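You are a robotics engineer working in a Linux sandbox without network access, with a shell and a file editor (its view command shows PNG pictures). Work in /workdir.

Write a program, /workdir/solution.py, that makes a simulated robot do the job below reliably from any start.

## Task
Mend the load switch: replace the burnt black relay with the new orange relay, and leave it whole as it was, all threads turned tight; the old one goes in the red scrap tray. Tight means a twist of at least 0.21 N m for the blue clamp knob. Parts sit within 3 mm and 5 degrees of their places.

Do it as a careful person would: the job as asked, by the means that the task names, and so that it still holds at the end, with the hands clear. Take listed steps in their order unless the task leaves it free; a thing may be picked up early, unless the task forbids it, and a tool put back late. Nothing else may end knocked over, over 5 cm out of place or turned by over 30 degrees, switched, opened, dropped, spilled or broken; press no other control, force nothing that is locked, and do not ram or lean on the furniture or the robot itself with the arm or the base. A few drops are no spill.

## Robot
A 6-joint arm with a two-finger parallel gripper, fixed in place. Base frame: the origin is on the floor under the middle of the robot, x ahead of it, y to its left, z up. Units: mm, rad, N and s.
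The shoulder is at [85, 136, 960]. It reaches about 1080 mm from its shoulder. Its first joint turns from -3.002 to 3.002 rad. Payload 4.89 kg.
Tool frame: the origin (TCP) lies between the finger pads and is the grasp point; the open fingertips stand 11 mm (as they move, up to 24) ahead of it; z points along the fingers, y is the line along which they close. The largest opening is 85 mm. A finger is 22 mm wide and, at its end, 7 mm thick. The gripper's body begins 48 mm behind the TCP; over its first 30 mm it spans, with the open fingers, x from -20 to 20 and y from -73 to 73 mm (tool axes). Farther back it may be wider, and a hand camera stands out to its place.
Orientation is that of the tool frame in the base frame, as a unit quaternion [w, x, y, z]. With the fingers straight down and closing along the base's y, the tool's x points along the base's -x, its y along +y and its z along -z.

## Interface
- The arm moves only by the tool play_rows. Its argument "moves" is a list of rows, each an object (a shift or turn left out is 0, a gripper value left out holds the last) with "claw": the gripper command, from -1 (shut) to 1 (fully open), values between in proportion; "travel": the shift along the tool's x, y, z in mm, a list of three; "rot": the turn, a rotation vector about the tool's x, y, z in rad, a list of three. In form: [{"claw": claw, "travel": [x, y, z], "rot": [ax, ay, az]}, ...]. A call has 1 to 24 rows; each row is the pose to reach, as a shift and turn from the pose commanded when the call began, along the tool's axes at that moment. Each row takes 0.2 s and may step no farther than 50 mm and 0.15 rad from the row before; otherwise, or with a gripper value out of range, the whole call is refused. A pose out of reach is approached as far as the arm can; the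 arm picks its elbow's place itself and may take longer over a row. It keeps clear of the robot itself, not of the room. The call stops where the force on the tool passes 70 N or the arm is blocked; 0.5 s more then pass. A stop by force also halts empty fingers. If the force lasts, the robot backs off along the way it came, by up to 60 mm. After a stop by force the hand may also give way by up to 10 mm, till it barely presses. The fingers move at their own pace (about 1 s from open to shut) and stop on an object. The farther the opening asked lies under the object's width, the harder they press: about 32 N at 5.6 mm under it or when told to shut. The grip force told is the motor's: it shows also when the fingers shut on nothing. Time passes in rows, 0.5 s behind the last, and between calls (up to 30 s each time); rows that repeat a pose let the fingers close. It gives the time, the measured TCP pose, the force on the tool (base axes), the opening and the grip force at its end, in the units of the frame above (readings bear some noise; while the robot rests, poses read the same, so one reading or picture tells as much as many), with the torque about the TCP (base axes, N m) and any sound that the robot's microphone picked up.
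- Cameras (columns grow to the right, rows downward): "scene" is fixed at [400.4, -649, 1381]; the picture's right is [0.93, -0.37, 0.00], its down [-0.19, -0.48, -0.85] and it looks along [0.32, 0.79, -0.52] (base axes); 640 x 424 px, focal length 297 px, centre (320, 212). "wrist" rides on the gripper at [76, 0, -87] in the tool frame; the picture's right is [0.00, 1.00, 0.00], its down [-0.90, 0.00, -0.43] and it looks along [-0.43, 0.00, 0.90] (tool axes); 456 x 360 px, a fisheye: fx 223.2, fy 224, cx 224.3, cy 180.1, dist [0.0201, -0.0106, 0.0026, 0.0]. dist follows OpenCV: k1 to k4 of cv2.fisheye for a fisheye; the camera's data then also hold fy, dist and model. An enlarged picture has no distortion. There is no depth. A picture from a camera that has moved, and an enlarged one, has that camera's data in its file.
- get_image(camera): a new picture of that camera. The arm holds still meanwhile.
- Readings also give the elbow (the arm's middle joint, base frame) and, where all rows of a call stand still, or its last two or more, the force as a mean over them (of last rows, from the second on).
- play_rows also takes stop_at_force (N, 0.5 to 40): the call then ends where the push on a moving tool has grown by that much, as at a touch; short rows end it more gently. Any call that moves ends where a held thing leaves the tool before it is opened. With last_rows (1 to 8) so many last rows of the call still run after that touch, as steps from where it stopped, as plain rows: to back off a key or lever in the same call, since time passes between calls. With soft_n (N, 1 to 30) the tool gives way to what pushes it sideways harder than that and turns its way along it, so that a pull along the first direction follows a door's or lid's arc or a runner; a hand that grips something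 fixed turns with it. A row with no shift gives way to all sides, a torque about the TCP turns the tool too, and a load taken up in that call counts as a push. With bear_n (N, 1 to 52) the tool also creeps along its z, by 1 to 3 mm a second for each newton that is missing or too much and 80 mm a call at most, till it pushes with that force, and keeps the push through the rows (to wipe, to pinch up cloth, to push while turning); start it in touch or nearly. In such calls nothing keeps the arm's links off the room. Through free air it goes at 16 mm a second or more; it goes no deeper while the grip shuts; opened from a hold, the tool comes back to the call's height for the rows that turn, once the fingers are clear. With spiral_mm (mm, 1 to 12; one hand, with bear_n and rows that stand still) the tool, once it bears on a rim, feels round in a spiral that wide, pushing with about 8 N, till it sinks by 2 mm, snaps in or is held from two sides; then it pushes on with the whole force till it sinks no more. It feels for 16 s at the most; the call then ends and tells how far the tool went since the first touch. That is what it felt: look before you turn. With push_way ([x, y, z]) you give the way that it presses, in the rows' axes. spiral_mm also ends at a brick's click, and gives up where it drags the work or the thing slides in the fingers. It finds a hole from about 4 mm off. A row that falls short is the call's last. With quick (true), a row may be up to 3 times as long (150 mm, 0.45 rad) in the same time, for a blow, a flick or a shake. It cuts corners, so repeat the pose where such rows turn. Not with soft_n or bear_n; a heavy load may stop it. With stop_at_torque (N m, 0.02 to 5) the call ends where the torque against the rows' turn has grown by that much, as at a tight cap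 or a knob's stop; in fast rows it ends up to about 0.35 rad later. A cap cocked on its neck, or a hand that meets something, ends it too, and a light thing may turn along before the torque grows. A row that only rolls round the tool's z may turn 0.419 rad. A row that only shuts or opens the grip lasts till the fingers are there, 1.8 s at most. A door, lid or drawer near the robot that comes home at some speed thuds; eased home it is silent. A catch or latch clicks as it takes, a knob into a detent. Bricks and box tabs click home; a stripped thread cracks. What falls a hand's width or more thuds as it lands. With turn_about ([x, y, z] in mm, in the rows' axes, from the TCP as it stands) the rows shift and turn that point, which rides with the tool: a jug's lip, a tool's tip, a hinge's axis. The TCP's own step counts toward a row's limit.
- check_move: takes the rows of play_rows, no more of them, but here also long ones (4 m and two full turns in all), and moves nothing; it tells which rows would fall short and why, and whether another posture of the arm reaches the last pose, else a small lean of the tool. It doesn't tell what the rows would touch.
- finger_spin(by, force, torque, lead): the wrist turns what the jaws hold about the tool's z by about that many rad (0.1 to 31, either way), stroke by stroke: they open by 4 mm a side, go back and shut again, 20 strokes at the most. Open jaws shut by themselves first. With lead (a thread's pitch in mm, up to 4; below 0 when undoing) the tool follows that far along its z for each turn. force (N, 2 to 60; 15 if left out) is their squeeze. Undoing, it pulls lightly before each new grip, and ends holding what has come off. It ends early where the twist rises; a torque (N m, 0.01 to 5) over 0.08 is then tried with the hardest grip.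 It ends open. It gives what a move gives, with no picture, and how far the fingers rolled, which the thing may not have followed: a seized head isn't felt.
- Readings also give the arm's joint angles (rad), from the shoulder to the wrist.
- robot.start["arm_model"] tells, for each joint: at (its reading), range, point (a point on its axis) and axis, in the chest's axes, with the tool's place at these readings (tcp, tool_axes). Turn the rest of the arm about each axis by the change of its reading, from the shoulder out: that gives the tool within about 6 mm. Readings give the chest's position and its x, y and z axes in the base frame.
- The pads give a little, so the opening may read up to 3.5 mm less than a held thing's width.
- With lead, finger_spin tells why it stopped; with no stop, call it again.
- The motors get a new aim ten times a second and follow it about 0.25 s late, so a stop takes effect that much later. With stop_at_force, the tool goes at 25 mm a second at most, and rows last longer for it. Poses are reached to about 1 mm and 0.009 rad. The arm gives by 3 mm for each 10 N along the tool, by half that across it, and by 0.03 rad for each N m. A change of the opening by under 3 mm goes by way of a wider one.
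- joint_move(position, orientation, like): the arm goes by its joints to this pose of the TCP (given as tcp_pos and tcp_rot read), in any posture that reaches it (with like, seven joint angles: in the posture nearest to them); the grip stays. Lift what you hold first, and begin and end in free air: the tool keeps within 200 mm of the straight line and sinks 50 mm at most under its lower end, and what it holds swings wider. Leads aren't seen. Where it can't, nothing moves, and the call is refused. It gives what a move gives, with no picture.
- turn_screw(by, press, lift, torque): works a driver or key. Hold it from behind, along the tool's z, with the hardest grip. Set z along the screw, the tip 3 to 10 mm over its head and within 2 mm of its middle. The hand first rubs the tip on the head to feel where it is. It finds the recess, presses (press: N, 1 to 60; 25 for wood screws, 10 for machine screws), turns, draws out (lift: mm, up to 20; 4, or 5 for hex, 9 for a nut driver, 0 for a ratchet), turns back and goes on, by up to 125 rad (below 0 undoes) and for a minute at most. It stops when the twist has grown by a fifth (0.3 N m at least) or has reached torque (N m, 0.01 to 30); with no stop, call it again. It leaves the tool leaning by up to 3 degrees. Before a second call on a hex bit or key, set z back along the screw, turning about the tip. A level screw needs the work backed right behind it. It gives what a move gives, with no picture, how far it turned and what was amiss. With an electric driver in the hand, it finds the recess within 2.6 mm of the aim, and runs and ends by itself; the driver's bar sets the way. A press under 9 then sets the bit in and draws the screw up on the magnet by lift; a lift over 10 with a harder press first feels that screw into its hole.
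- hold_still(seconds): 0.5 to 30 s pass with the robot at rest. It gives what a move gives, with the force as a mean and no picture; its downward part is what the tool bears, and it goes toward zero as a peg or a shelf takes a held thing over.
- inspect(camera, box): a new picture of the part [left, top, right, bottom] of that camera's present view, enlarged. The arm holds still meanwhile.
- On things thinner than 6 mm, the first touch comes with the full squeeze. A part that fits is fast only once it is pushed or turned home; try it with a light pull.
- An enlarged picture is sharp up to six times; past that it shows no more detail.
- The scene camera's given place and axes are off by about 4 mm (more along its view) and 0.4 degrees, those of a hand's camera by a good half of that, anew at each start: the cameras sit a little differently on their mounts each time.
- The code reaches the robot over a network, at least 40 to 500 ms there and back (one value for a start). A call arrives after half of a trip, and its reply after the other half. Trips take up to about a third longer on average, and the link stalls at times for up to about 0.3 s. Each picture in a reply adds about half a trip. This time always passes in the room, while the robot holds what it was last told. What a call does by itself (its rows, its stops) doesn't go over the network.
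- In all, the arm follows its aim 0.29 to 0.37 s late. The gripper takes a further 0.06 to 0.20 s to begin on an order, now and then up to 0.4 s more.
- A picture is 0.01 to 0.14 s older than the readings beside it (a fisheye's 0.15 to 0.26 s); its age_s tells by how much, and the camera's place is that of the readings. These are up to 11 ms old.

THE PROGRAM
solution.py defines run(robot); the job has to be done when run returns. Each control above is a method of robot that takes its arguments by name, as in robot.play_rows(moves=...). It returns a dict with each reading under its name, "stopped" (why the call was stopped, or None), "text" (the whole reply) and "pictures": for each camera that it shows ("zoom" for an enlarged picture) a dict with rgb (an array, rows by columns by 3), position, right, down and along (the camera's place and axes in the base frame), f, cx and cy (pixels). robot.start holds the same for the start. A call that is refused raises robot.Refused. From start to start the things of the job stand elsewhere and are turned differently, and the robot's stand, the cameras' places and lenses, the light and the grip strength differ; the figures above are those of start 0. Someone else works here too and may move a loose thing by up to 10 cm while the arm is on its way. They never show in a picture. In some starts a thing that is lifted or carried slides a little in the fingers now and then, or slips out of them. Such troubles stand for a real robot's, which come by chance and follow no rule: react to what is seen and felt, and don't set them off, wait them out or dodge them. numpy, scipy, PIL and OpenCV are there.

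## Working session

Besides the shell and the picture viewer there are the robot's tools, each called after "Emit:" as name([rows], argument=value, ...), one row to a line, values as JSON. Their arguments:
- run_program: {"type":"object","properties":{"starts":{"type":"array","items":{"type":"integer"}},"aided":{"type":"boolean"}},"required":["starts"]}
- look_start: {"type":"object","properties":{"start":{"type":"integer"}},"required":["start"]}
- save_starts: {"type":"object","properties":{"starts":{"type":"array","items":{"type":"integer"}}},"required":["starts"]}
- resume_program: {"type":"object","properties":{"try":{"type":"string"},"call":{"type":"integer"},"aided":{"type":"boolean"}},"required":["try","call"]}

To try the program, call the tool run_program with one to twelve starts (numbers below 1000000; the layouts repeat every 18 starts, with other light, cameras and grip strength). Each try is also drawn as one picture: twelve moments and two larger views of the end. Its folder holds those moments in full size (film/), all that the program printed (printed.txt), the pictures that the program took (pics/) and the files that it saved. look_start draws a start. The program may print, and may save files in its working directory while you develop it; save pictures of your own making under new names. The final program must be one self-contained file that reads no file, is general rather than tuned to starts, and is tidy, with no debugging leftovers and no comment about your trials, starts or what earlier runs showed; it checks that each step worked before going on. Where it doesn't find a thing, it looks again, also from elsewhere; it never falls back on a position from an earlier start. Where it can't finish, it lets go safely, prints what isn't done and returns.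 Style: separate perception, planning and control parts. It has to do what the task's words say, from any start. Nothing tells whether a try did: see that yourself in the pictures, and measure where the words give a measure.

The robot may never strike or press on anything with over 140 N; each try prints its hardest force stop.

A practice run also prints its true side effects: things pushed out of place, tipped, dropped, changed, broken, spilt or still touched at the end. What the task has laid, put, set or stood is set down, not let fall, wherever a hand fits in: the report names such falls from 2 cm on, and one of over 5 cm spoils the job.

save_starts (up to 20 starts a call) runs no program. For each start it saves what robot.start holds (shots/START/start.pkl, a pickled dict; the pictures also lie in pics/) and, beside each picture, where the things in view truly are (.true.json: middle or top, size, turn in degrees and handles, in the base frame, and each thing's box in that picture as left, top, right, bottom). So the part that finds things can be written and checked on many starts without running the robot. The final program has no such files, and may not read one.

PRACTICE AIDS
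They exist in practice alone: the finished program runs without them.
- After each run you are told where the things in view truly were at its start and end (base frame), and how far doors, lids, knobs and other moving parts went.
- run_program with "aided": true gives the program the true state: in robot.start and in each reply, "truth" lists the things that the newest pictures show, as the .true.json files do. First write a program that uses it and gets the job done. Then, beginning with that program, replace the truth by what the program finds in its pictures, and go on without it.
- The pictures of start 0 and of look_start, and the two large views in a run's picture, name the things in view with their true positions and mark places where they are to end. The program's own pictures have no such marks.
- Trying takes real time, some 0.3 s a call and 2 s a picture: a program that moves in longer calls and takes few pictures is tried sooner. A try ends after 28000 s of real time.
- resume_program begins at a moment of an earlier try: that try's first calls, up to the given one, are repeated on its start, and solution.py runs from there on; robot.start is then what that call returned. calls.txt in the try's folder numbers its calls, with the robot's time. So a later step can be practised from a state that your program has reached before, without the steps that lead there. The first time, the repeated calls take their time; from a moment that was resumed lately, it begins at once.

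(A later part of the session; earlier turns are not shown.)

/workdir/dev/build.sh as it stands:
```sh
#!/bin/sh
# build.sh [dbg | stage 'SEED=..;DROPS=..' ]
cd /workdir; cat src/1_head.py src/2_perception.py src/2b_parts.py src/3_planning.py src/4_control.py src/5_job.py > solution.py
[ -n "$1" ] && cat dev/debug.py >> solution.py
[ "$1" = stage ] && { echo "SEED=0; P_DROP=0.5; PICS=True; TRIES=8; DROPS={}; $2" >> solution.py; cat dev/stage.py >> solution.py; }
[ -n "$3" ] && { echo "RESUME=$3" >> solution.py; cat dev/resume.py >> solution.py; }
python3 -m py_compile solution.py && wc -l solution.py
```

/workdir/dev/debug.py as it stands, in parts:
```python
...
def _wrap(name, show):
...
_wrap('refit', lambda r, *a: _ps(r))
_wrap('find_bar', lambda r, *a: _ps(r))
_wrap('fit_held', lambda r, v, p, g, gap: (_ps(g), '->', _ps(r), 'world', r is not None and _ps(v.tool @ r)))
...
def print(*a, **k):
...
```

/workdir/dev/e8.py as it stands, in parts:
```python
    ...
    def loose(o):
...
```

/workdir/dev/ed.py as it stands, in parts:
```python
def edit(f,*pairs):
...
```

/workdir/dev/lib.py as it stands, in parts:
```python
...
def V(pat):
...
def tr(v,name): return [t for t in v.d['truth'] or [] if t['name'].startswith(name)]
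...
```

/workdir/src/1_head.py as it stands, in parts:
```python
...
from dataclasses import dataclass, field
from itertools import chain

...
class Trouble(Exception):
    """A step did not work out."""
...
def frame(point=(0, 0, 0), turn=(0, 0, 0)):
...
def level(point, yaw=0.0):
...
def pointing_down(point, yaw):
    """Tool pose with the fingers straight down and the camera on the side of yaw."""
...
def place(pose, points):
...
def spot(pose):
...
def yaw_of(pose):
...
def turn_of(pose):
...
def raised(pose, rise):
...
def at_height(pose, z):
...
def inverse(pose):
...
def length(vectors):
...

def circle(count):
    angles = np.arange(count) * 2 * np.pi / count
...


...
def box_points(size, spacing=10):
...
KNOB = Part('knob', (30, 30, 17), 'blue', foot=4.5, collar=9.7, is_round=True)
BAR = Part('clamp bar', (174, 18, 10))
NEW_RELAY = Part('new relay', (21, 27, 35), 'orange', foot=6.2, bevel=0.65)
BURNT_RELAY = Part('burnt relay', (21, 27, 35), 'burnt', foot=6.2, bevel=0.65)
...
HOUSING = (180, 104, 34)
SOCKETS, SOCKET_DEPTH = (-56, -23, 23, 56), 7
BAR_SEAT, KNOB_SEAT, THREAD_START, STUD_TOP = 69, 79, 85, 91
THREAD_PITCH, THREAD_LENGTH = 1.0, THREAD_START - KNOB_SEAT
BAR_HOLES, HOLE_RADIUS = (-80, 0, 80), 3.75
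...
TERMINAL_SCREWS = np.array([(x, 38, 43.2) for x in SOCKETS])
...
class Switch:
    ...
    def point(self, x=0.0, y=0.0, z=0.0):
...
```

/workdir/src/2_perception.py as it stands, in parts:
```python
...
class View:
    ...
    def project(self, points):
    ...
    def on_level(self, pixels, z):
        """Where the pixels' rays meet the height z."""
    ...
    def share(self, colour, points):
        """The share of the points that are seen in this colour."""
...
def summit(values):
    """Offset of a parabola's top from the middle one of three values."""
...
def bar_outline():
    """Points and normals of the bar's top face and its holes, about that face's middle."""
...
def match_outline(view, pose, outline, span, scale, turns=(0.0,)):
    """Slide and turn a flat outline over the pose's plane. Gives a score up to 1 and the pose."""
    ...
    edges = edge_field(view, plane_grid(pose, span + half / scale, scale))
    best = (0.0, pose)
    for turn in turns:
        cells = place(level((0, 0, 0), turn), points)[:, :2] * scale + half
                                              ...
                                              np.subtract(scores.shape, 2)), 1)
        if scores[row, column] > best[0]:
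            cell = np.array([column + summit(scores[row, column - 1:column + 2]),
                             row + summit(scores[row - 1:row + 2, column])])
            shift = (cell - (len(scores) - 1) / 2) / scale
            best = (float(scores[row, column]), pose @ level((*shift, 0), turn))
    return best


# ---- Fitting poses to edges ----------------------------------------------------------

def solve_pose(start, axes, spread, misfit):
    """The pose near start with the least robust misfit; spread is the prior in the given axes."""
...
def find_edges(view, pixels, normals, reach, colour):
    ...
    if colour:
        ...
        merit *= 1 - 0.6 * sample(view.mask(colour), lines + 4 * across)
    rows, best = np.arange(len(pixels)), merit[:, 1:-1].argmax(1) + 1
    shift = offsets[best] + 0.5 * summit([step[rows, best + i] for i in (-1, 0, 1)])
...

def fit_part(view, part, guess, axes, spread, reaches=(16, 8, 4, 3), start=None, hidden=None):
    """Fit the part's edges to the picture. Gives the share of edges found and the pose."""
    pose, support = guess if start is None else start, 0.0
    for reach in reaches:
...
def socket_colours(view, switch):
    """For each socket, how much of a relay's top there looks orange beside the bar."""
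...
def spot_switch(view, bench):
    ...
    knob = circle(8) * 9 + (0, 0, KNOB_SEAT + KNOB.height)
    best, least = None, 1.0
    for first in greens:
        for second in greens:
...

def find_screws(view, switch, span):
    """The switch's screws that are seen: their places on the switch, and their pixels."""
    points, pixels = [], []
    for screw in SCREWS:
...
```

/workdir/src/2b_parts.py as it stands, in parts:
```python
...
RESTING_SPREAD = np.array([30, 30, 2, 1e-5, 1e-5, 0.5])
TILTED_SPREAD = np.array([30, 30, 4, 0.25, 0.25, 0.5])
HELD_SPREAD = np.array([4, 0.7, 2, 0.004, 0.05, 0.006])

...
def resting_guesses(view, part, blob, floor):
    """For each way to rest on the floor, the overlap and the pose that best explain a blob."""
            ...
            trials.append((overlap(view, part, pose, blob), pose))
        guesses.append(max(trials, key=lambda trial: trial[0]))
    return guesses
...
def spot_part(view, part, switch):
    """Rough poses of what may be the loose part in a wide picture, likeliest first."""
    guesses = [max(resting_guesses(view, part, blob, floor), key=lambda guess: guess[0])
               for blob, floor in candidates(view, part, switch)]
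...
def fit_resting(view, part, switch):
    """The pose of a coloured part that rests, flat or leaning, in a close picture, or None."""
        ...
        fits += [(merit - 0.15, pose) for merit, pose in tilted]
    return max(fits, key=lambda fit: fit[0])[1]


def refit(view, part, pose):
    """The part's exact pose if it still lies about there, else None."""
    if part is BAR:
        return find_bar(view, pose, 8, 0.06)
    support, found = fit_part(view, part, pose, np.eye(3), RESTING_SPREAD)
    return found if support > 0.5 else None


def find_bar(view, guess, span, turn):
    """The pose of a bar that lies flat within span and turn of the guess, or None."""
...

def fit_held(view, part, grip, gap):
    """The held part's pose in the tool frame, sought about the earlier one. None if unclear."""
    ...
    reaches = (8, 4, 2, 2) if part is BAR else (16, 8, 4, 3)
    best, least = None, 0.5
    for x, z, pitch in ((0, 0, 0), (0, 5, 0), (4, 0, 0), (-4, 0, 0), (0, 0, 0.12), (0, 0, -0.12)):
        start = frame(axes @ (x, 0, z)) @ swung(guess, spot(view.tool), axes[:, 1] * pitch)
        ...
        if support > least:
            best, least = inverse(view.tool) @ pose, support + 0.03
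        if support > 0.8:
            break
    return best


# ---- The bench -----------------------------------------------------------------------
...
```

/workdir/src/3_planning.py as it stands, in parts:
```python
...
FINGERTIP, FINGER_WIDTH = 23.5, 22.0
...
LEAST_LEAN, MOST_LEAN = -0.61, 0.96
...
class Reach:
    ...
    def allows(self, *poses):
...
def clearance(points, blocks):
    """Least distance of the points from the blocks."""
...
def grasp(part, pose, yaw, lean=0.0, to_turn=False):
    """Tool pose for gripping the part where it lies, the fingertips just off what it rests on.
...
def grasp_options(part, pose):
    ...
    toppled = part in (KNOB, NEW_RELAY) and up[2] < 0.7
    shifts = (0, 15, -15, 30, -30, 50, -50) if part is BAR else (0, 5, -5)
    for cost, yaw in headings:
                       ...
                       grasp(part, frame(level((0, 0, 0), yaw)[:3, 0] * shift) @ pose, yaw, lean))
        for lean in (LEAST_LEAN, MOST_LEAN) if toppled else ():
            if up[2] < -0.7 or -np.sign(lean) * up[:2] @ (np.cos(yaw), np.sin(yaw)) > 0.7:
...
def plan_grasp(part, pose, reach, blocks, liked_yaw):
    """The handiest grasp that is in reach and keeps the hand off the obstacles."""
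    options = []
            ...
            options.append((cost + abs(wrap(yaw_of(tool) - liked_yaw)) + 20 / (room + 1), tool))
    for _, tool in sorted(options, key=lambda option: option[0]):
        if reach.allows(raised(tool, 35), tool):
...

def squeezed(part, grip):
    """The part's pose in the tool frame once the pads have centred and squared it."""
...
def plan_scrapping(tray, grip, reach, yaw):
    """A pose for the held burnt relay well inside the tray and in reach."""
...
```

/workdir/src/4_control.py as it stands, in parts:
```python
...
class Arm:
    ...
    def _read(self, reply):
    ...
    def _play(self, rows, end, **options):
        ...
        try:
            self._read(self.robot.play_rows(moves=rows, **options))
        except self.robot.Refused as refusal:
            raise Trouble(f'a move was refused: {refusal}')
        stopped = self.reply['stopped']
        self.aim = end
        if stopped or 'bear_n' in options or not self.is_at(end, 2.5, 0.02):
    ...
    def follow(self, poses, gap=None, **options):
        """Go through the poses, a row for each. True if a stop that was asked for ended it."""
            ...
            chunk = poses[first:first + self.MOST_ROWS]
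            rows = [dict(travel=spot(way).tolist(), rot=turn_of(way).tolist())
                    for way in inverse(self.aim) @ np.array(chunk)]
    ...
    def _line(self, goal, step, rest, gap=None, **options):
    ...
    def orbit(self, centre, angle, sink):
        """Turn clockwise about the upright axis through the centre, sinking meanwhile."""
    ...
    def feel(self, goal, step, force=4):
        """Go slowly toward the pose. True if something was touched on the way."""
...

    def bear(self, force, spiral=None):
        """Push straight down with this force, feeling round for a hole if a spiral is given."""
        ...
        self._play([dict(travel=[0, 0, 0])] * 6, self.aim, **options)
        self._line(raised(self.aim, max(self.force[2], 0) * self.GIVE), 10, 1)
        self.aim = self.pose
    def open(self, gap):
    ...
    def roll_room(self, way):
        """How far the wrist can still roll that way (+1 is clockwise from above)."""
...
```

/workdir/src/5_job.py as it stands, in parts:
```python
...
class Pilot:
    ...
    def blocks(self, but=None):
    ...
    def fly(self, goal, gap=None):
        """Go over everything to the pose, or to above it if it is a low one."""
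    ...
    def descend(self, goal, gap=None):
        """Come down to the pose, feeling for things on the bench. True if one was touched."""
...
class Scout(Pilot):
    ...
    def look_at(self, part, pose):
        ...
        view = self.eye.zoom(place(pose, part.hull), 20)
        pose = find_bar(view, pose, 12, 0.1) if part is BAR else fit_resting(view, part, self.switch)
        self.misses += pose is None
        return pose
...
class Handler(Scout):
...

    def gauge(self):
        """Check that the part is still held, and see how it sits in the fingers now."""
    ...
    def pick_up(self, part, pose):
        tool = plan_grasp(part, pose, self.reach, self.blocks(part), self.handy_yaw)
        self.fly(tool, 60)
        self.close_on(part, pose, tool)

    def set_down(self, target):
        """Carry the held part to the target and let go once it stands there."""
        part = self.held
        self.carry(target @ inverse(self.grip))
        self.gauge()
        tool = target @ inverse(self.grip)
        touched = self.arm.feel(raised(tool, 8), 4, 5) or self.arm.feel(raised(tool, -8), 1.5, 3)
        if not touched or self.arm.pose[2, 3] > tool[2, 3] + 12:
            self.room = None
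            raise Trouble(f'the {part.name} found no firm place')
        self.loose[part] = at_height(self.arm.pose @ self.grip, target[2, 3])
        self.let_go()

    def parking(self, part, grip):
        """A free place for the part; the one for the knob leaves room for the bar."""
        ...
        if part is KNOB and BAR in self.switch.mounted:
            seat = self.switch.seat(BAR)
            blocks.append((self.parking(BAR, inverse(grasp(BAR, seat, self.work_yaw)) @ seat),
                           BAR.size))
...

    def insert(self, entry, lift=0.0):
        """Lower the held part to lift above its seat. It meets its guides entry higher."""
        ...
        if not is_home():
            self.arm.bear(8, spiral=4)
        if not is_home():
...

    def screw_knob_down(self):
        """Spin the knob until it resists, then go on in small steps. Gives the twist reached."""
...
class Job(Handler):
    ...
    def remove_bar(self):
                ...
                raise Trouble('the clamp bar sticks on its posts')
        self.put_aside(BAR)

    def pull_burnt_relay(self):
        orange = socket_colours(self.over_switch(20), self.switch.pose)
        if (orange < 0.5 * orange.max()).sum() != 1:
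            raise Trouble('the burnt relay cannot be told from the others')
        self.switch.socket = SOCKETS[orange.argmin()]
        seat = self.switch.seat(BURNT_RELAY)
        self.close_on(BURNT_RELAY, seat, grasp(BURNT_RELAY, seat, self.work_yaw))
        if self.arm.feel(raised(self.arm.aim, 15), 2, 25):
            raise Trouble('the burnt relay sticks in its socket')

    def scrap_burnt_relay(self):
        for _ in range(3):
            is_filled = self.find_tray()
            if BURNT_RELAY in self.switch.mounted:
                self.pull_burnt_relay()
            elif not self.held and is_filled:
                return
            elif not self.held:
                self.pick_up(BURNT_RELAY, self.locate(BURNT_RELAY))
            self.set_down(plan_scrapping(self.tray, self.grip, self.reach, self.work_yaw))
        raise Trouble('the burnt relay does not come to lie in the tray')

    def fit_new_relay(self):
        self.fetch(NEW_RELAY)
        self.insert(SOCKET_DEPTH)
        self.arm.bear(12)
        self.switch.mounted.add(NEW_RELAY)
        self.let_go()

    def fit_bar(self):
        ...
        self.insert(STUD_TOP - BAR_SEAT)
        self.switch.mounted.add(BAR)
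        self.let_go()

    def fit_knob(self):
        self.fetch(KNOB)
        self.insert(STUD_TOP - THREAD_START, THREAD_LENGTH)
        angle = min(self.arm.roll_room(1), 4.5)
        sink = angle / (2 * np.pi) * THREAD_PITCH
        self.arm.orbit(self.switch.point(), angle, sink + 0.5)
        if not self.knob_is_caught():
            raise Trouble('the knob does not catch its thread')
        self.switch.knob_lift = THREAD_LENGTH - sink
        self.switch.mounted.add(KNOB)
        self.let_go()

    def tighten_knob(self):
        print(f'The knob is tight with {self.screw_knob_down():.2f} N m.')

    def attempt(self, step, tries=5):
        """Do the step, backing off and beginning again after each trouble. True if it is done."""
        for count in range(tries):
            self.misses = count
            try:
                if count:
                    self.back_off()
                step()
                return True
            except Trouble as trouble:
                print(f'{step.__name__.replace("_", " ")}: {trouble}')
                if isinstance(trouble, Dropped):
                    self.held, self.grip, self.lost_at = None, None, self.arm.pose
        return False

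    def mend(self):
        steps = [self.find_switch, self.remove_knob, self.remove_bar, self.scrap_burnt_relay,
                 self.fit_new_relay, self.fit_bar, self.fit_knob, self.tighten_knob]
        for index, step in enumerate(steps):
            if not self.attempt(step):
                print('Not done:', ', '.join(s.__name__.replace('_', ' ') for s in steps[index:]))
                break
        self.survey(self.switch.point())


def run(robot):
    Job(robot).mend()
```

View /workdir/pics/m.png

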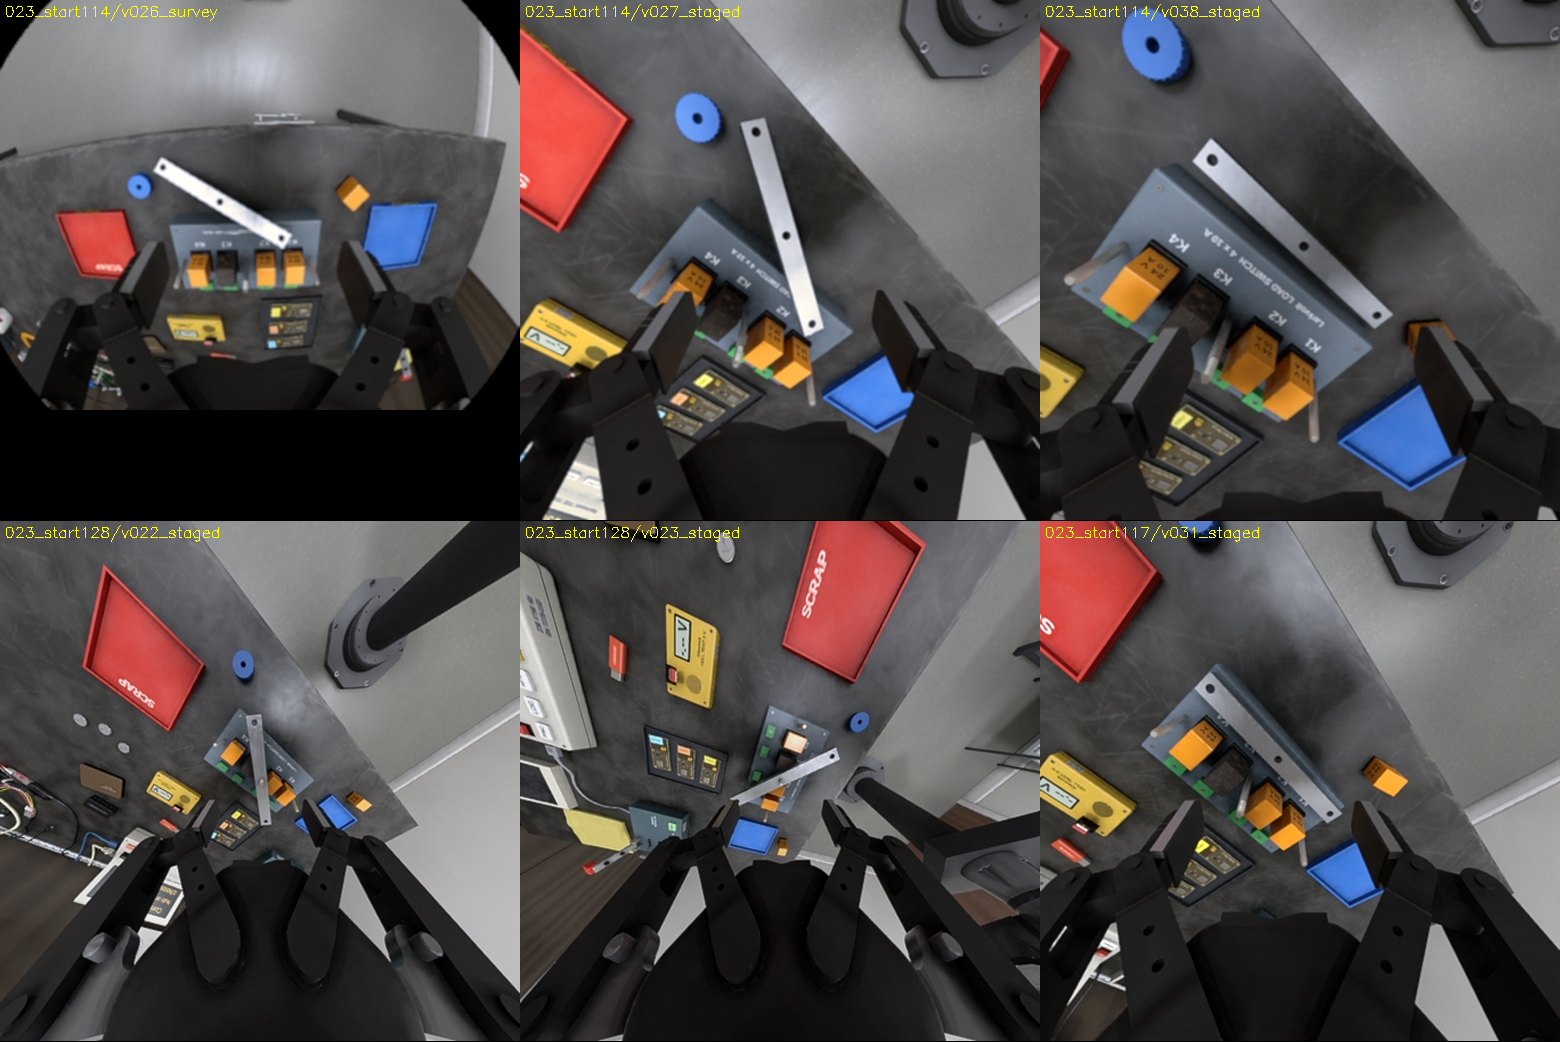

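```bash
cd /workdir; cp -r src src_v3; cat > dev/t9.py <<'E'
exec(open('/workdir/dev/lib.py').read())
from itertools import product
BAR_LEVELS=(0,17,34,52,69)
def slide_bar(view, guess, span, turn, scale=1):
    to_top = frame((0, 0, BAR.height / 2))
    score, top = match_outline(view, guess @ to_top, bar_outline(), span, scale, np.arange(-turn, turn + 1e-6, 0.02/scale))
    return score, top @ inverse(to_top)
def lookalikes(view, pose, bench):
    ends = view.project(place(pose, [(x, 0, BAR.height / 2) for x in BAR_HOLES[::2]]))
    for heights in product(BAR_LEVELS, repeat=2):
        a, b = (view.on_level(end, bench + z + BAR.height) for end, z in zip(ends, heights))
        x, y, z = b - a
        yield level((a + b) / 2, np.arctan2(y, x)) @ frame(turn=(0, -np.arcsin(z/160), 0)) @ frame((0, 0, -BAR.height / 2))
for pat in sys.argv[1].split(','):
  for v in V(pat):
    t=tr(v,'clamp bar')
    if not t or v.d['held']: continue
    t=t[0]; c=np.array(t['centre']); sw=v.sw
    if BAR in sw.mounted: continue
    t0=time.time(); out=[]
    for z in (0,34,69):
        s,T=slide_bar(v,level((*(c[:2]+[20,-20]),sw.bench+z+5)),150,np.pi/2)
        out.append((s,T))
    s,T=max(out,key=lambda o:o[0])
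    t1=time.time()
    ls=sorted([slide_bar(v,G,20,0.04) for G in lookalikes(v,T,sw.bench)],key=lambda o:-o[0])
    fs=[fit_part(v,BAR,G,G[:3,:3],np.array([30,30,10,.05,.1,.5]),(5,3,2)) for _,G in ls[:3]]
    su,F=max(fs,key=lambda o:o[0])
    print(v.name,place(inverse(sw.pose),c).round(),t['yaw'],t['tilt'],'|',['%.2f'%o[0] for o in out],'%.2f'%ls[0][0],'su%.2f'%su,spot(F)-c,'y%.1f t%.1f'%(np.degrees(yaw_of(F)),np.degrees(np.arccos(F[2,2]))),'%.1f %.1f'%(t1-t0,time.time()-t1))
E
python3 dev/t9.py '023_start114/v*survey,023_start128/v02*survey,023_start117/v*survey'
```

```text
Traceback (most recent call last):
  File "/workdir/dev/t9.py", line 19, in <module>
    if BAR in sw.mounted: continue
              ^^^^^^^^^^
AttributeError: 'bool' object has no attribute 'mounted'
```

```bash
cd /workdir; sed -i 's/if BAR in sw.mounted: continue/if not sw or BAR in sw.mounted: continue/' dev/t9.py; python3 dev/t9.py '023_start114/v*survey,023_start128/v02*survey,023_start117/v*survey'
```

```text
023_start114/v011_survey [ -6. -98.   5.] -47.0 0 | ['0.86', '0.69', '0.53'] 0.87 su0.99 [ 0.16 -1.11  0.37] y-47.0 t6.5 4.2 0.7
023_start114/v014_survey [ -6. -98.   5.] -47.0 0 | ['0.87', '0.69', '0.53'] 0.87 su1.00 [-0.25 -1.41  0.28] y-47.3 t4.2 4.1 0.7
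023_start114/v018_survey [ -5. -95.   5.] -47.0 0 | ['0.86', '0.66', '0.53'] 0.87 su0.96 [-0.75 -0.61  1.33] y-46.6 t2.8 4.4 0.8
023_start114/v021_survey [ -5. -95.   5.] -47.0 0 | ['0.86', '0.66', '0.54'] 0.86 su0.95 [-0.53 -0.28  2.5 ] y-46.5 t3.0 4.8 0.8
023_start114/v026_survey [ 25. -77.  28.] -75.0 155 | ['0.77', '0.75', '0.65'] 0.87 su0.95 [-1.57 -2.81  2.89] y-73.5 t23.6 4.8 0.8
023_start114/v029_survey [ 25. -77.  28.] -75.0 155 | ['0.77', '0.75', '0.64'] 0.87 su0.95 [-1.78 -3.05  3.23] y-73.2 t23.9 4.5 0.8
023_start114/v037_survey [ -7. -68.   5.] -47.0 180 | ['0.86', '0.68', '0.55'] 0.86 su0.95 [ 0.15 -0.6   2.4 ] y-46.8 t0.6 4.1 0.8
023_start114/v040_survey [ -7. -68.   5.] -47.0 180 | ['0.87', '0.67', '0.54'] 0.87 su0.97 [ 0.52 -0.17  1.12] y-46.8 t0.6 4.1 0.7
023_start114/v055_survey [ -7. -68.   5.] -47.0 180 | ['0.86', '0.67', '0.55'] 0.87 su0.96 [ 0.47 -0.42  0.97] y-46.9 t0.7 4.5 0.8
023_start128/v021_survey [ 0.  1. 73.] -87.0 0 | ['0.47', '0.62', '0.81'] 0.81 su0.98 [-0.37 -0.54  0.61] y-87.2 t5.9 4.2 0.7
023_start128/v024_survey [ 0.  1. 73.] -87.0 0 | ['0.46', '0.62', '0.80'] 0.80 su0.96 [-0.53 -0.35  0.96] y-87.4 t4.9 4.2 0.7
023_start128/v026_survey [ 0.  1. 73.] -87.0 0 | ['0.43', '0.62', '0.77'] 0.78 su0.99 [-0.23  0.12 -0.21] y-87.4 t5.1 4.3 0.7
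023_start128/v028_survey [ 0.  1. 73.] -87.0 0 | ['0.48', '0.67', '0.83'] 0.84 su0.97 [-1.31 -0.02  0.81] y-87.2 t4.6 4.4 0.7
023_start128/v029_survey [ 0.  1. 73.] -87.0 0 | ['0.52', '0.65', '0.80'] 0.80 su0.99 [ 0.66 -1.02 -0.94] y-87.9 t2.7 4.4 0.7
023_start117/v011_survey [  28. -118.    4.] -44.0 0 | ['0.88', '0.67', '0.52'] 0.88 su1.00 [ 0.1  -0.8   0.59] y-44.2 t3.6 4.4 0.7
023_start117/v014_survey [  28. -118.    4.] -44.0 0 | ['0.87', '0.67', '0.51'] 0.88 su1.00 [ 0.6  -0.59  0.33] y-44.0 t3.6 4.6 0.8
023_start117/v019_survey [ 32. -95.   4.] -44.0 0 | ['0.87', '0.67', '0.49'] 0.87 su1.00 [-0.37 -0.96  0.14] y-43.7 t3.5 4.8 0.8
023_start117/v023_survey [ 31. -96.   4.] -44.0 0 | ['0.87', '0.69', '0.53'] 0.87 su0.98 [ 0.42 -1.4   1.69] y-43.7 t2.4 4.9 0.8
023_start117/v026_survey [ 31. -96.   4.] -44.0 0 | ['0.86', '0.69', '0.53'] 0.87 su0.96 [ 0.52 -1.61  2.48] y-43.6 t2.3 4.6 0.7
023_start117/v030_survey [  0. -38.  38.] -45.0 0 | ['0.67', '0.81', '0.58'] 0.82 su0.99 [ 0.57 -0.43  0.2 ] y-44.7 t1.8 4.7 0.8
023_start117/v033_survey [  0. -38.  38.] -45.0 0 | ['0.68', '0.82', '0.57'] 0.82 su0.98 [ 0.29 -0.33  0.32] y-44.7 t1.7 4.5 0.8
023_start117/v039_survey [ 18. -91.   4.] -45.0 0 | ['0.88', '0.67', '0.49'] 0.88 su0.99 [ 0.28 -1.02  0.95] y-45.1 t1.6 4.8 0.8
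023_start117/v042_survey [ 18. -91.   4.] -45.0 0 | ['0.88', '0.67', '0.48'] 0.88 su0.98 [ 0.39 -1.04  0.83] y-45.1 t2.0 4.6 0.8
023_start117/v046_survey [  7. -40.  38.] -39.0 180 | ['0.67', '0.85', '0.61'] 0.85 su0.99 [ 0.27 -0.48  0.37] y-38.6 t2.8 4.4 0.7
023_start117/v049_survey [  7. -40.  38.] -39.0 180 | ['0.66', '0.85', '0.60'] 0.85 su0.99 [ 0.14 -0.45  0.44] y-38.6 t3.3 4.7 0.8
023_start117/v053_survey [  25. -112.    4.] -43.0 180 | ['0.87', '0.67', '0.49'] 0.87 su1.00 [ 0.37 -0.88 -0.14] y-43.2 t3.8 4.8 0.8
023_start117/v056_survey [  25. -112.    4.] -43.0 180 | ['0.87', '0.67', '0.50'] 0.88 su1.00 [ 0.68 -0.88  0.43] y-43.3 t4.0 4.7 0.8
023_start117/v060_survey [ 18. -88.   4.] -45.0 180 | ['0.88', '0.68', '0.49'] 0.89 su1.00 [-0.34 -0.9   1.01] y-45.2 t1.2 4.5 0.8
023_start117/v063_survey [ 18. -88.   4.] -45.0 180 | ['0.88', '0.67', '0.49'] 0.89 su0.97 [-0.25 -0.8   1.61] y-45.2 t1.6 4.4 0.8
023_start117/v067_survey [ 12. -73.   4.] -48.0 180 | ['0.87', '0.67', '0.51'] 0.88 su0.99 [-0.06 -1.14  1.18] y-48.3 t0.1 4.4 0.7
023_start117/v070_survey [ 12. -73.   4.] -48.0 180 | ['0.87', '0.67', '0.51'] 0.87 su0.99 [-0.25 -1.03  0.98] y-48.2 t0.3 4.3 0.7
```

```bash
cd /workdir; cat > /tmp/e.py <<'E'
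exec(open('/workdir/dev/ed.py').read())
edit('1_head.py','from itertools import chain','from itertools import chain, product')
edit('2b_parts.py',
'HELD_SPREAD =','LEANING_BAR_SPREAD = np.array([30, 30, 8, 1e-5, 0.1, 0.5])\nHELD_SPREAD =',
('def refit(','def fit_held('),'''def slide_bar(view, guess, span, turn):
    """Score and pose of the bar's best match in the guess's plane, within span and turn of it."""
    to_top, turns = frame((0, 0, BAR.height / 2)), np.arange(-turn, turn + 1e-6, 0.02)
    score, top = match_outline(view, guess @ to_top, bar_outline(), span, 1, turns)
    return score, top @ inverse(to_top)


def bar_lookalikes(view, pose, bench):
    """Poses of a bar, flat or leaning, that lies on the same line in the picture."""
    ends = view.project(place(pose, [(x, 0, BAR.height / 2) for x in BAR_HOLES[::2]]))
    for heights in product(np.linspace(0, BAR_SEAT, 5) + bench + BAR.height, repeat=2):
        first, last = (view.on_level(end, z) for end, z in zip(ends, heights))
        x, y, z = last - first
        yield (level((first + last) / 2, np.arctan2(y, x))
               @ frame(turn=(0, -np.arcsin(z / np.ptp(BAR_HOLES)), 0))
               @ frame((0, 0, -BAR.height / 2)))


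def fit_bar(view, guesses, span, turn):
    """The exact pose of a bar that lies near one of the guesses, or None."""
    score, pose = best(slide_bar(view, guess, span, turn) for guess in guesses)
    spread = RESTING_SPREAD if pose[2, 2] > 0.999 else LEANING_BAR_SPREAD
    support, pose = fit_part(view, BAR, pose, pose[:3, :3], spread, (5, 3, 2))
    return pose if score > 0.1 and support > 0.6 else None


def spot_bar(view, around, switch):
    """The bar's pose in a wide picture, on the bench or on the switch, as a list of one or none."""
    _, rough = best(slide_bar(view, level((*around[:2], switch.bench + z + BAR.height / 2)),
                              150, np.pi / 2) for z in (0, HOUSING[2], BAR_SEAT))
    pose = fit_bar(view, bar_lookalikes(view, rough, switch.bench), 20, 0.04)
    return [] if pose is None else [pose]


def refit(view, part, pose):
    """The part's exact pose if it still lies about there, else None."""
    if part is BAR:
        return fit_bar(view, [pose], 8, 0.06)
    support, found = fit_part(view, part, pose, np.eye(3), RESTING_SPREAD)
    return found if support > 0.5 else None


''',
"guesses.append(max(trials, key=lambda trial: trial[0]))","guesses.append(best(trials))",
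"guesses = [max(resting_guesses(view, part, blob, floor), key=lambda guess: guess[0])","guesses = [best(resting_guesses(view, part, blob, floor))",
"return max(fits, key=lambda fit: fit[0])[1]","return best(fits)[1]",
"    best, least = None, 0.5\n","    found, least = None, 0.5\n",
"best, least = inverse(view.tool) @ pose, support + 0.03","found, least = inverse(view.tool) @ pose, support + 0.03",
"            break\n    return best\n","            break\n    return found\n",
)
edit('1_head.py','def circle(count):','''def best(pairs):
    """Of pairs of a score and a thing, the one with the highest score."""
    return max(pairs, key=lambda pair: pair[0])


def circle(count):''')
edit('2_perception.py',
"    best = (0.0, pose)\n","    matches = [(0.0, pose)]\n",
("        if scores[row, column] > best[0]:","\n\n# ---- Fitting poses"),'''        cell = np.array([column + summit(scores[row, column - 1:column + 2]),
                         row + summit(scores[row - 1:row + 2, column])])
        shift = (cell - (len(scores) - 1) / 2) / scale
        matches.append((float(scores[row, column]), pose @ level((*shift, 0), turn)))
    return best(matches)
''',
("    rows, best = np.arange(len(pixels))","\n\ndef fit_part"),'''    rows, peak = np.arange(len(pixels)), merit[:, 1:-1].argmax(1) + 1
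    shift = offsets[peak] + 0.5 * summit([step[rows, peak + i] for i in (-1, 0, 1)])
    return pixels + shift[:, None] * normals, merit[rows, peak] > 0.5
''',
("    best, least = None, 1.0\n","\n\ndef find_screws"),'''    guesses = [(1.0, None)]
    for first, second, (i, j) in product(greens, greens, combinations(range(len(SOCKETS)), 2)):
        run = second - first
        if abs(length(run) - (SOCKETS[j] - SOCKETS[i])) > 4:
            continue
        pose = (level((first + second) / 2, np.arctan2(run[1], run[0]))
                @ frame(-TERMINAL_SCREWS[[i, j]].mean(0)))
        green = view.share('green', place(pose, tops))
        others = socket_colours(view, pose).mean() + view.share('blue', place(pose, knob))
        if green > 0.45:
            guesses.append((green + min(others, 1.0) + 0.001 * length(run), pose))
    return best(guesses)[1]
''')
edit('1_head.py','from itertools import chain, product','from itertools import chain, combinations, product')
edit('3_planning.py',
("    shifts = (0, 15, -15","        for lean in (LEAST_LEAN"),'''    shifts = (0, 15, -15, 30, -30, 50, -50, 70, -70) if part is BAR else (0, 5, -5)
    for cost, yaw in headings:
        along = pose[:3, 0] if part is BAR else level((0, 0, 0), yaw)[:3, 0]
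        for lean, shift in product((0, 0.2, -0.2, 0.35, -0.35, 0.5, -0.5), shifts):
            yield (cost + 10 * toppled + 5 * bool(lean) + 5 * abs(lean) + 2 * bool(shift)
                   + abs(shift) / 20, grasp(part, frame(along * shift) @ pose, yaw, lean))
''',
'"""The handiest grasp that is in reach and keeps the hand off the obstacles."""','"""The handiest grasp that is in reach and keeps the hand off the obstacles, or None."""',
('    for _, tool in sorted(options','def squeezed'),'''    options.sort(key=lambda option: option[0])
    return next((tool for _, tool in options if reach.allows(raised(tool, 35), tool)), None)


def plan_dragging(part, pose, blocks):
    """The short level shift that takes a part farthest from what stands beside it."""
    body = place(pose, box_points(part.size))
    beside = [(box, size) for box, size in blocks if box[2, 3] + size[2] / 2 > body[:, 2].min() + 4]
    return best((clearance(body + shift, beside), shift) for shift in circle(16) * 16)[1]


''')
edit('4_control.py',
'''        try:
            self._read(self.robot.play_rows(moves=rows, **options))
        except self.robot.Refused as refusal:
            raise Trouble(f'a move was refused: {refusal}')
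''','''        self._read(self.robot.play_rows(moves=rows, **options))
''',
('    def bear(self','        self._line(raised(self.aim, max'),'''    def bear(self, force, shift=(0, 0, 0), **options):
        """Push straight down with this force, moving by the shift meanwhile, and then ease off."""
        parts = np.clip(np.arange(-5, 9) / 6, 0, 1)[:14 if any(shift) else 6]
        self.follow([frame(np.multiply(shift, part)) @ self.aim for part in parts], bear_n=force,
                    push_way=(-self.aim[2, :3]).tolist(), **options)
''')
edit('5_job.py',
"        pose = find_bar(view, pose, 12, 0.1) if part is BAR else fit_resting(view, part, self.switch)\n",
'''        if part is BAR:
            pose = fit_bar(view, chain([pose], bar_lookalikes(view, pose, self.bench)), 12, 0.08)
        else:
            pose = fit_resting(view, part, self.switch)
''',
'''        tool = plan_grasp(part, pose, self.reach, self.blocks(part), self.handy_yaw)
        self.fly(tool, 60)
        self.close_on(part, pose, tool)
''','''        tool = plan_grasp(part, pose, self.reach, self.blocks(part), self.handy_yaw)
        if tool is None:
            self.drag_clear(part, pose)
            raise Trouble(f'the fingers had no room round the {part.name}')
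        self.fly(tool, 60)
        self.close_on(part, pose, tool)

    def drag_clear(self, part, pose):
        """Lay the shut fingertips on a hemmed-in part and draw it a little way out."""
        shift = plan_dragging(part, pose, self.blocks(part))
        top = at_height(pose, place(pose, part.hull)[:, 2].max() + FINGERTIP)
        tool = pointing_down(spot(top) + shift / 4, self.work_yaw)
        self.fly(tool, 0)
        if self.descend(raised(tool, 8)) or not self.arm.feel(raised(tool, -10), 1.5, 3):
            raise Trouble(f'the fingertips did not find the {part.name}')
        self.arm.bear(6, shift)
        self.loose[part] = frame(shift) @ pose
''',
"self.arm.bear(8, spiral=4)","self.arm.bear(8, spiral_mm=4)",
('    def pull_burnt_relay','    def fit_new_relay'),'''    def pull_burnt_relay(self):
        if BURNT_RELAY not in self.switch.mounted:
            return
        self.find_tray()
        orange = socket_colours(self.over_switch(20), self.switch.pose)
        if (orange < 0.5 * orange.max()).sum() != 1:
            raise Trouble('the burnt relay cannot be told from the others')
        self.switch.socket = SOCKETS[orange.argmin()]
        seat = self.switch.seat(BURNT_RELAY)
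        self.close_on(BURNT_RELAY, seat, grasp(BURNT_RELAY, seat, self.work_yaw))
        if self.arm.feel(raised(self.arm.aim, 15), 2, 25):
            self.switch.mounted.add(BURNT_RELAY)
            self.let_go()
            raise Trouble('the burnt relay sticks in its socket')

    def scrap_burnt_relay(self):
        for _ in range(3):
            if self.held:
                self.set_down(plan_scrapping(self.tray, self.grip, self.reach, self.work_yaw))
            if self.find_tray():
                return
            self.pick_up(BURNT_RELAY, self.locate(BURNT_RELAY))
        raise Trouble('the burnt relay does not come to lie in the tray')

''',
('    def fit_knob','def run(robot)'),'''    def fit_knob(self):
        if KNOB not in self.switch.mounted:
            self.fetch(KNOB)
            self.start_knob()
        twist = self.screw_knob_down()
        if self.switch.knob_lift > 1.5:
            self.back_off()
            self.unscrew_knob()
            raise Trouble('the knob binds before it is down on the bar')
        print(f'The knob is tight with {twist:.2f} N m.')

    def free_hand(self):
        """Put down what is held: in a free place or, failing that, on what is under it."""
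        if self.held and not self.misses:
            self.park()
        elif self.held:
            self.arm.feel(at_height(self.arm.aim, self.bench), 3)
            self.let_go()
        self.back_off()

    def withdraw(self):
        if self.switch:
            self.survey(self.switch.point())

    def attempt(self, step, tries=6):
        """Do the step, backing off and beginning again after each trouble. True if it is done."""
        for count in range(tries):
            self.misses = count
            try:
                if count:
                    self.back_off()
                step()
                return True
            except (Trouble, self.robot.Refused) as trouble:
                print(f'{title(step)}: {trouble}')
                if isinstance(trouble, Dropped):
                    self.held, self.grip, self.lost_at = None, None, self.arm.pose
        return False

    def mend(self):
        """Go through the steps. Only a relay that missed the tray does not hold up the rest."""
        undone, can_go_on = [], True
        for step in (self.find_switch, self.remove_knob, self.remove_bar, self.pull_burnt_relay,
                     self.scrap_burnt_relay, self.fit_new_relay, self.fit_bar, self.fit_knob):
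            if not can_go_on:
                undone.append(step)
            elif not self.attempt(step):
                undone.append(step)
                can_go_on = self.attempt(self.free_hand, 3) and step == self.scrap_burnt_relay
        self.attempt(self.withdraw, 2)
        print('Not done: ' + ', '.join(map(title, undone)) if undone else 'The switch is mended.')


def title(step):
    return step.__name__.replace('_', ' ')


''',
'    def screw_knob_down(self):','''    def start_knob(self):
        """Set the held knob on its stud and turn it until the thread holds it."""
        self.insert(STUD_TOP - THREAD_START, THREAD_LENGTH)
        angle = min(self.arm.roll_room(1), 4.5)
        sink = angle / (2 * np.pi) * THREAD_PITCH
        self.arm.orbit(self.switch.point(), angle, sink + 0.5)
        if not self.knob_is_caught():
            raise Trouble('the knob does not catch its thread')
        self.switch.knob_lift = THREAD_LENGTH - sink
        self.switch.mounted.add(KNOB)
        self.let_go()

    def screw_knob_down(self):''')
s=open('/workdir/dev/debug.py').read().replace("_wrap('find_bar'","_wrap('fit_bar'"); open('/workdir/dev/debug.py','w').write(s)
E
python3 /tmp/e.py && grep -n "fit_bar\|best" src/*.py | head -40; dev/build.sh dbg
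```

```text
src/1_head.py:85:def best(pairs):
src/2_perception.py:200:    return best(matches)
src/2_perception.py:267:    """The best edge along each normal: its pixel, and whether there is one."""
src/2_perception.py:345:    return best(guesses)[1]
src/2b_parts.py:33:    """For each way to rest on the floor, the overlap and the pose that best explain a blob."""
src/2b_parts.py:43:        guesses.append(best(trials))
src/2b_parts.py:73:    guesses = [best(resting_guesses(view, part, blob, floor))
src/2b_parts.py:113:    return best(fits)[1]
src/2b_parts.py:117:    """Score and pose of the bar's best match in the guess's plane, within span and turn of it."""
src/2b_parts.py:134:def fit_bar(view, guesses, span, turn):
src/2b_parts.py:136:    score, pose = best(slide_bar(view, guess, span, turn) for guess in guesses)
src/2b_parts.py:144:    _, rough = best(slide_bar(view, level((*around[:2], switch.bench + z + BAR.height / 2)),
src/2b_parts.py:146:    pose = fit_bar(view, bar_lookalikes(view, rough, switch.bench), 20, 0.04)
src/2b_parts.py:153:        return fit_bar(view, [pose], 8, 0.06)
src/3_planning.py:214:    return best((clearance(body + shift, beside), shift) for shift in circle(16) * 16)[1]
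src/5_job.py:173:            pose = fit_bar(view, chain([pose], bar_lookalikes(view, pose, self.bench)), 12, 0.08)
src/5_job.py:455:    def fit_bar(self):
src/5_job.py:504:                     self.scrap_burnt_relay, self.fit_new_relay, self.fit_bar, self.fit_knob):
1880 solution.py
```

```bash
cd /workdir; cat > /tmp/e.py <<'E'
exec(open('/workdir/dev/ed.py').read())
edit('4_control.py',"dict(travel=spot(way).tolist(), rot=turn_of(way).tolist())","dict(travel=spot(way).round(3).tolist(), rot=turn_of(way).round(5).tolist())")
edit('5_job.py',
'def fit_new_relay','def mount_new_relay','def fit_bar','def mount_bar','def fit_knob','def mount_knob',
('        for step in (self.find_switch','            if not can_go_on'),'''        for step in (self.find_switch, self.remove_knob, self.remove_bar, self.pull_burnt_relay,
                     self.scrap_burnt_relay, self.mount_new_relay, self.mount_bar, self.mount_knob):
''',
("            seat = self.switch.seat(BAR)\n            self.close_on","        self.put_aside(BAR)"),"            self.draw_off(BAR, STUD_TOP - BAR_SEAT + 3, 10)\n",
("        seat = self.switch.seat(BURNT_RELAY)\n","\n    def scrap_burnt"),"        self.draw_off(BURNT_RELAY, SOCKET_DEPTH + 8, 25)\n",
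"        self.switch.mounted.add(NEW_RELAY)\n        self.let_go()\n","        self.leave_mounted()\n",
"        self.switch.mounted.add(BAR)\n        self.let_go()\n","        self.leave_mounted()\n",
"        self.switch.mounted.add(KNOB)\n        self.let_go()\n","        self.leave_mounted()\n",
"    def gauge(self):",'''    def leave_mounted(self):
        self.switch.mounted.add(self.held)
        self.let_go()

    def gauge(self):''',
"    def insert(self, entry",'''    def draw_off(self, part, rise, force):
        """Grip a part that sits on the switch and draw it up, with no more than this force."""
        seat = self.switch.seat(part)
        tool = grasp(part, seat, self.work_yaw)
        self.close_on(part, seat, tool)
        if self.arm.feel(raised(self.arm.aim, rise), 2.5, force):
            self.arm.feel(tool, 2.5, force + 5)
            self.leave_mounted()
            raise Trouble(f'the {part.name} sticks in its place')

    def insert(self, entry''')
E
python3 /tmp/e.py; dev/build.sh stage "DROPS=dict(remove_bar=5); P_DROP=1.2; LOOP=True; TRIES=12; UNTIL='pull_burnt_relay'; SEED=0"
```

```text
1934 solution.py
```

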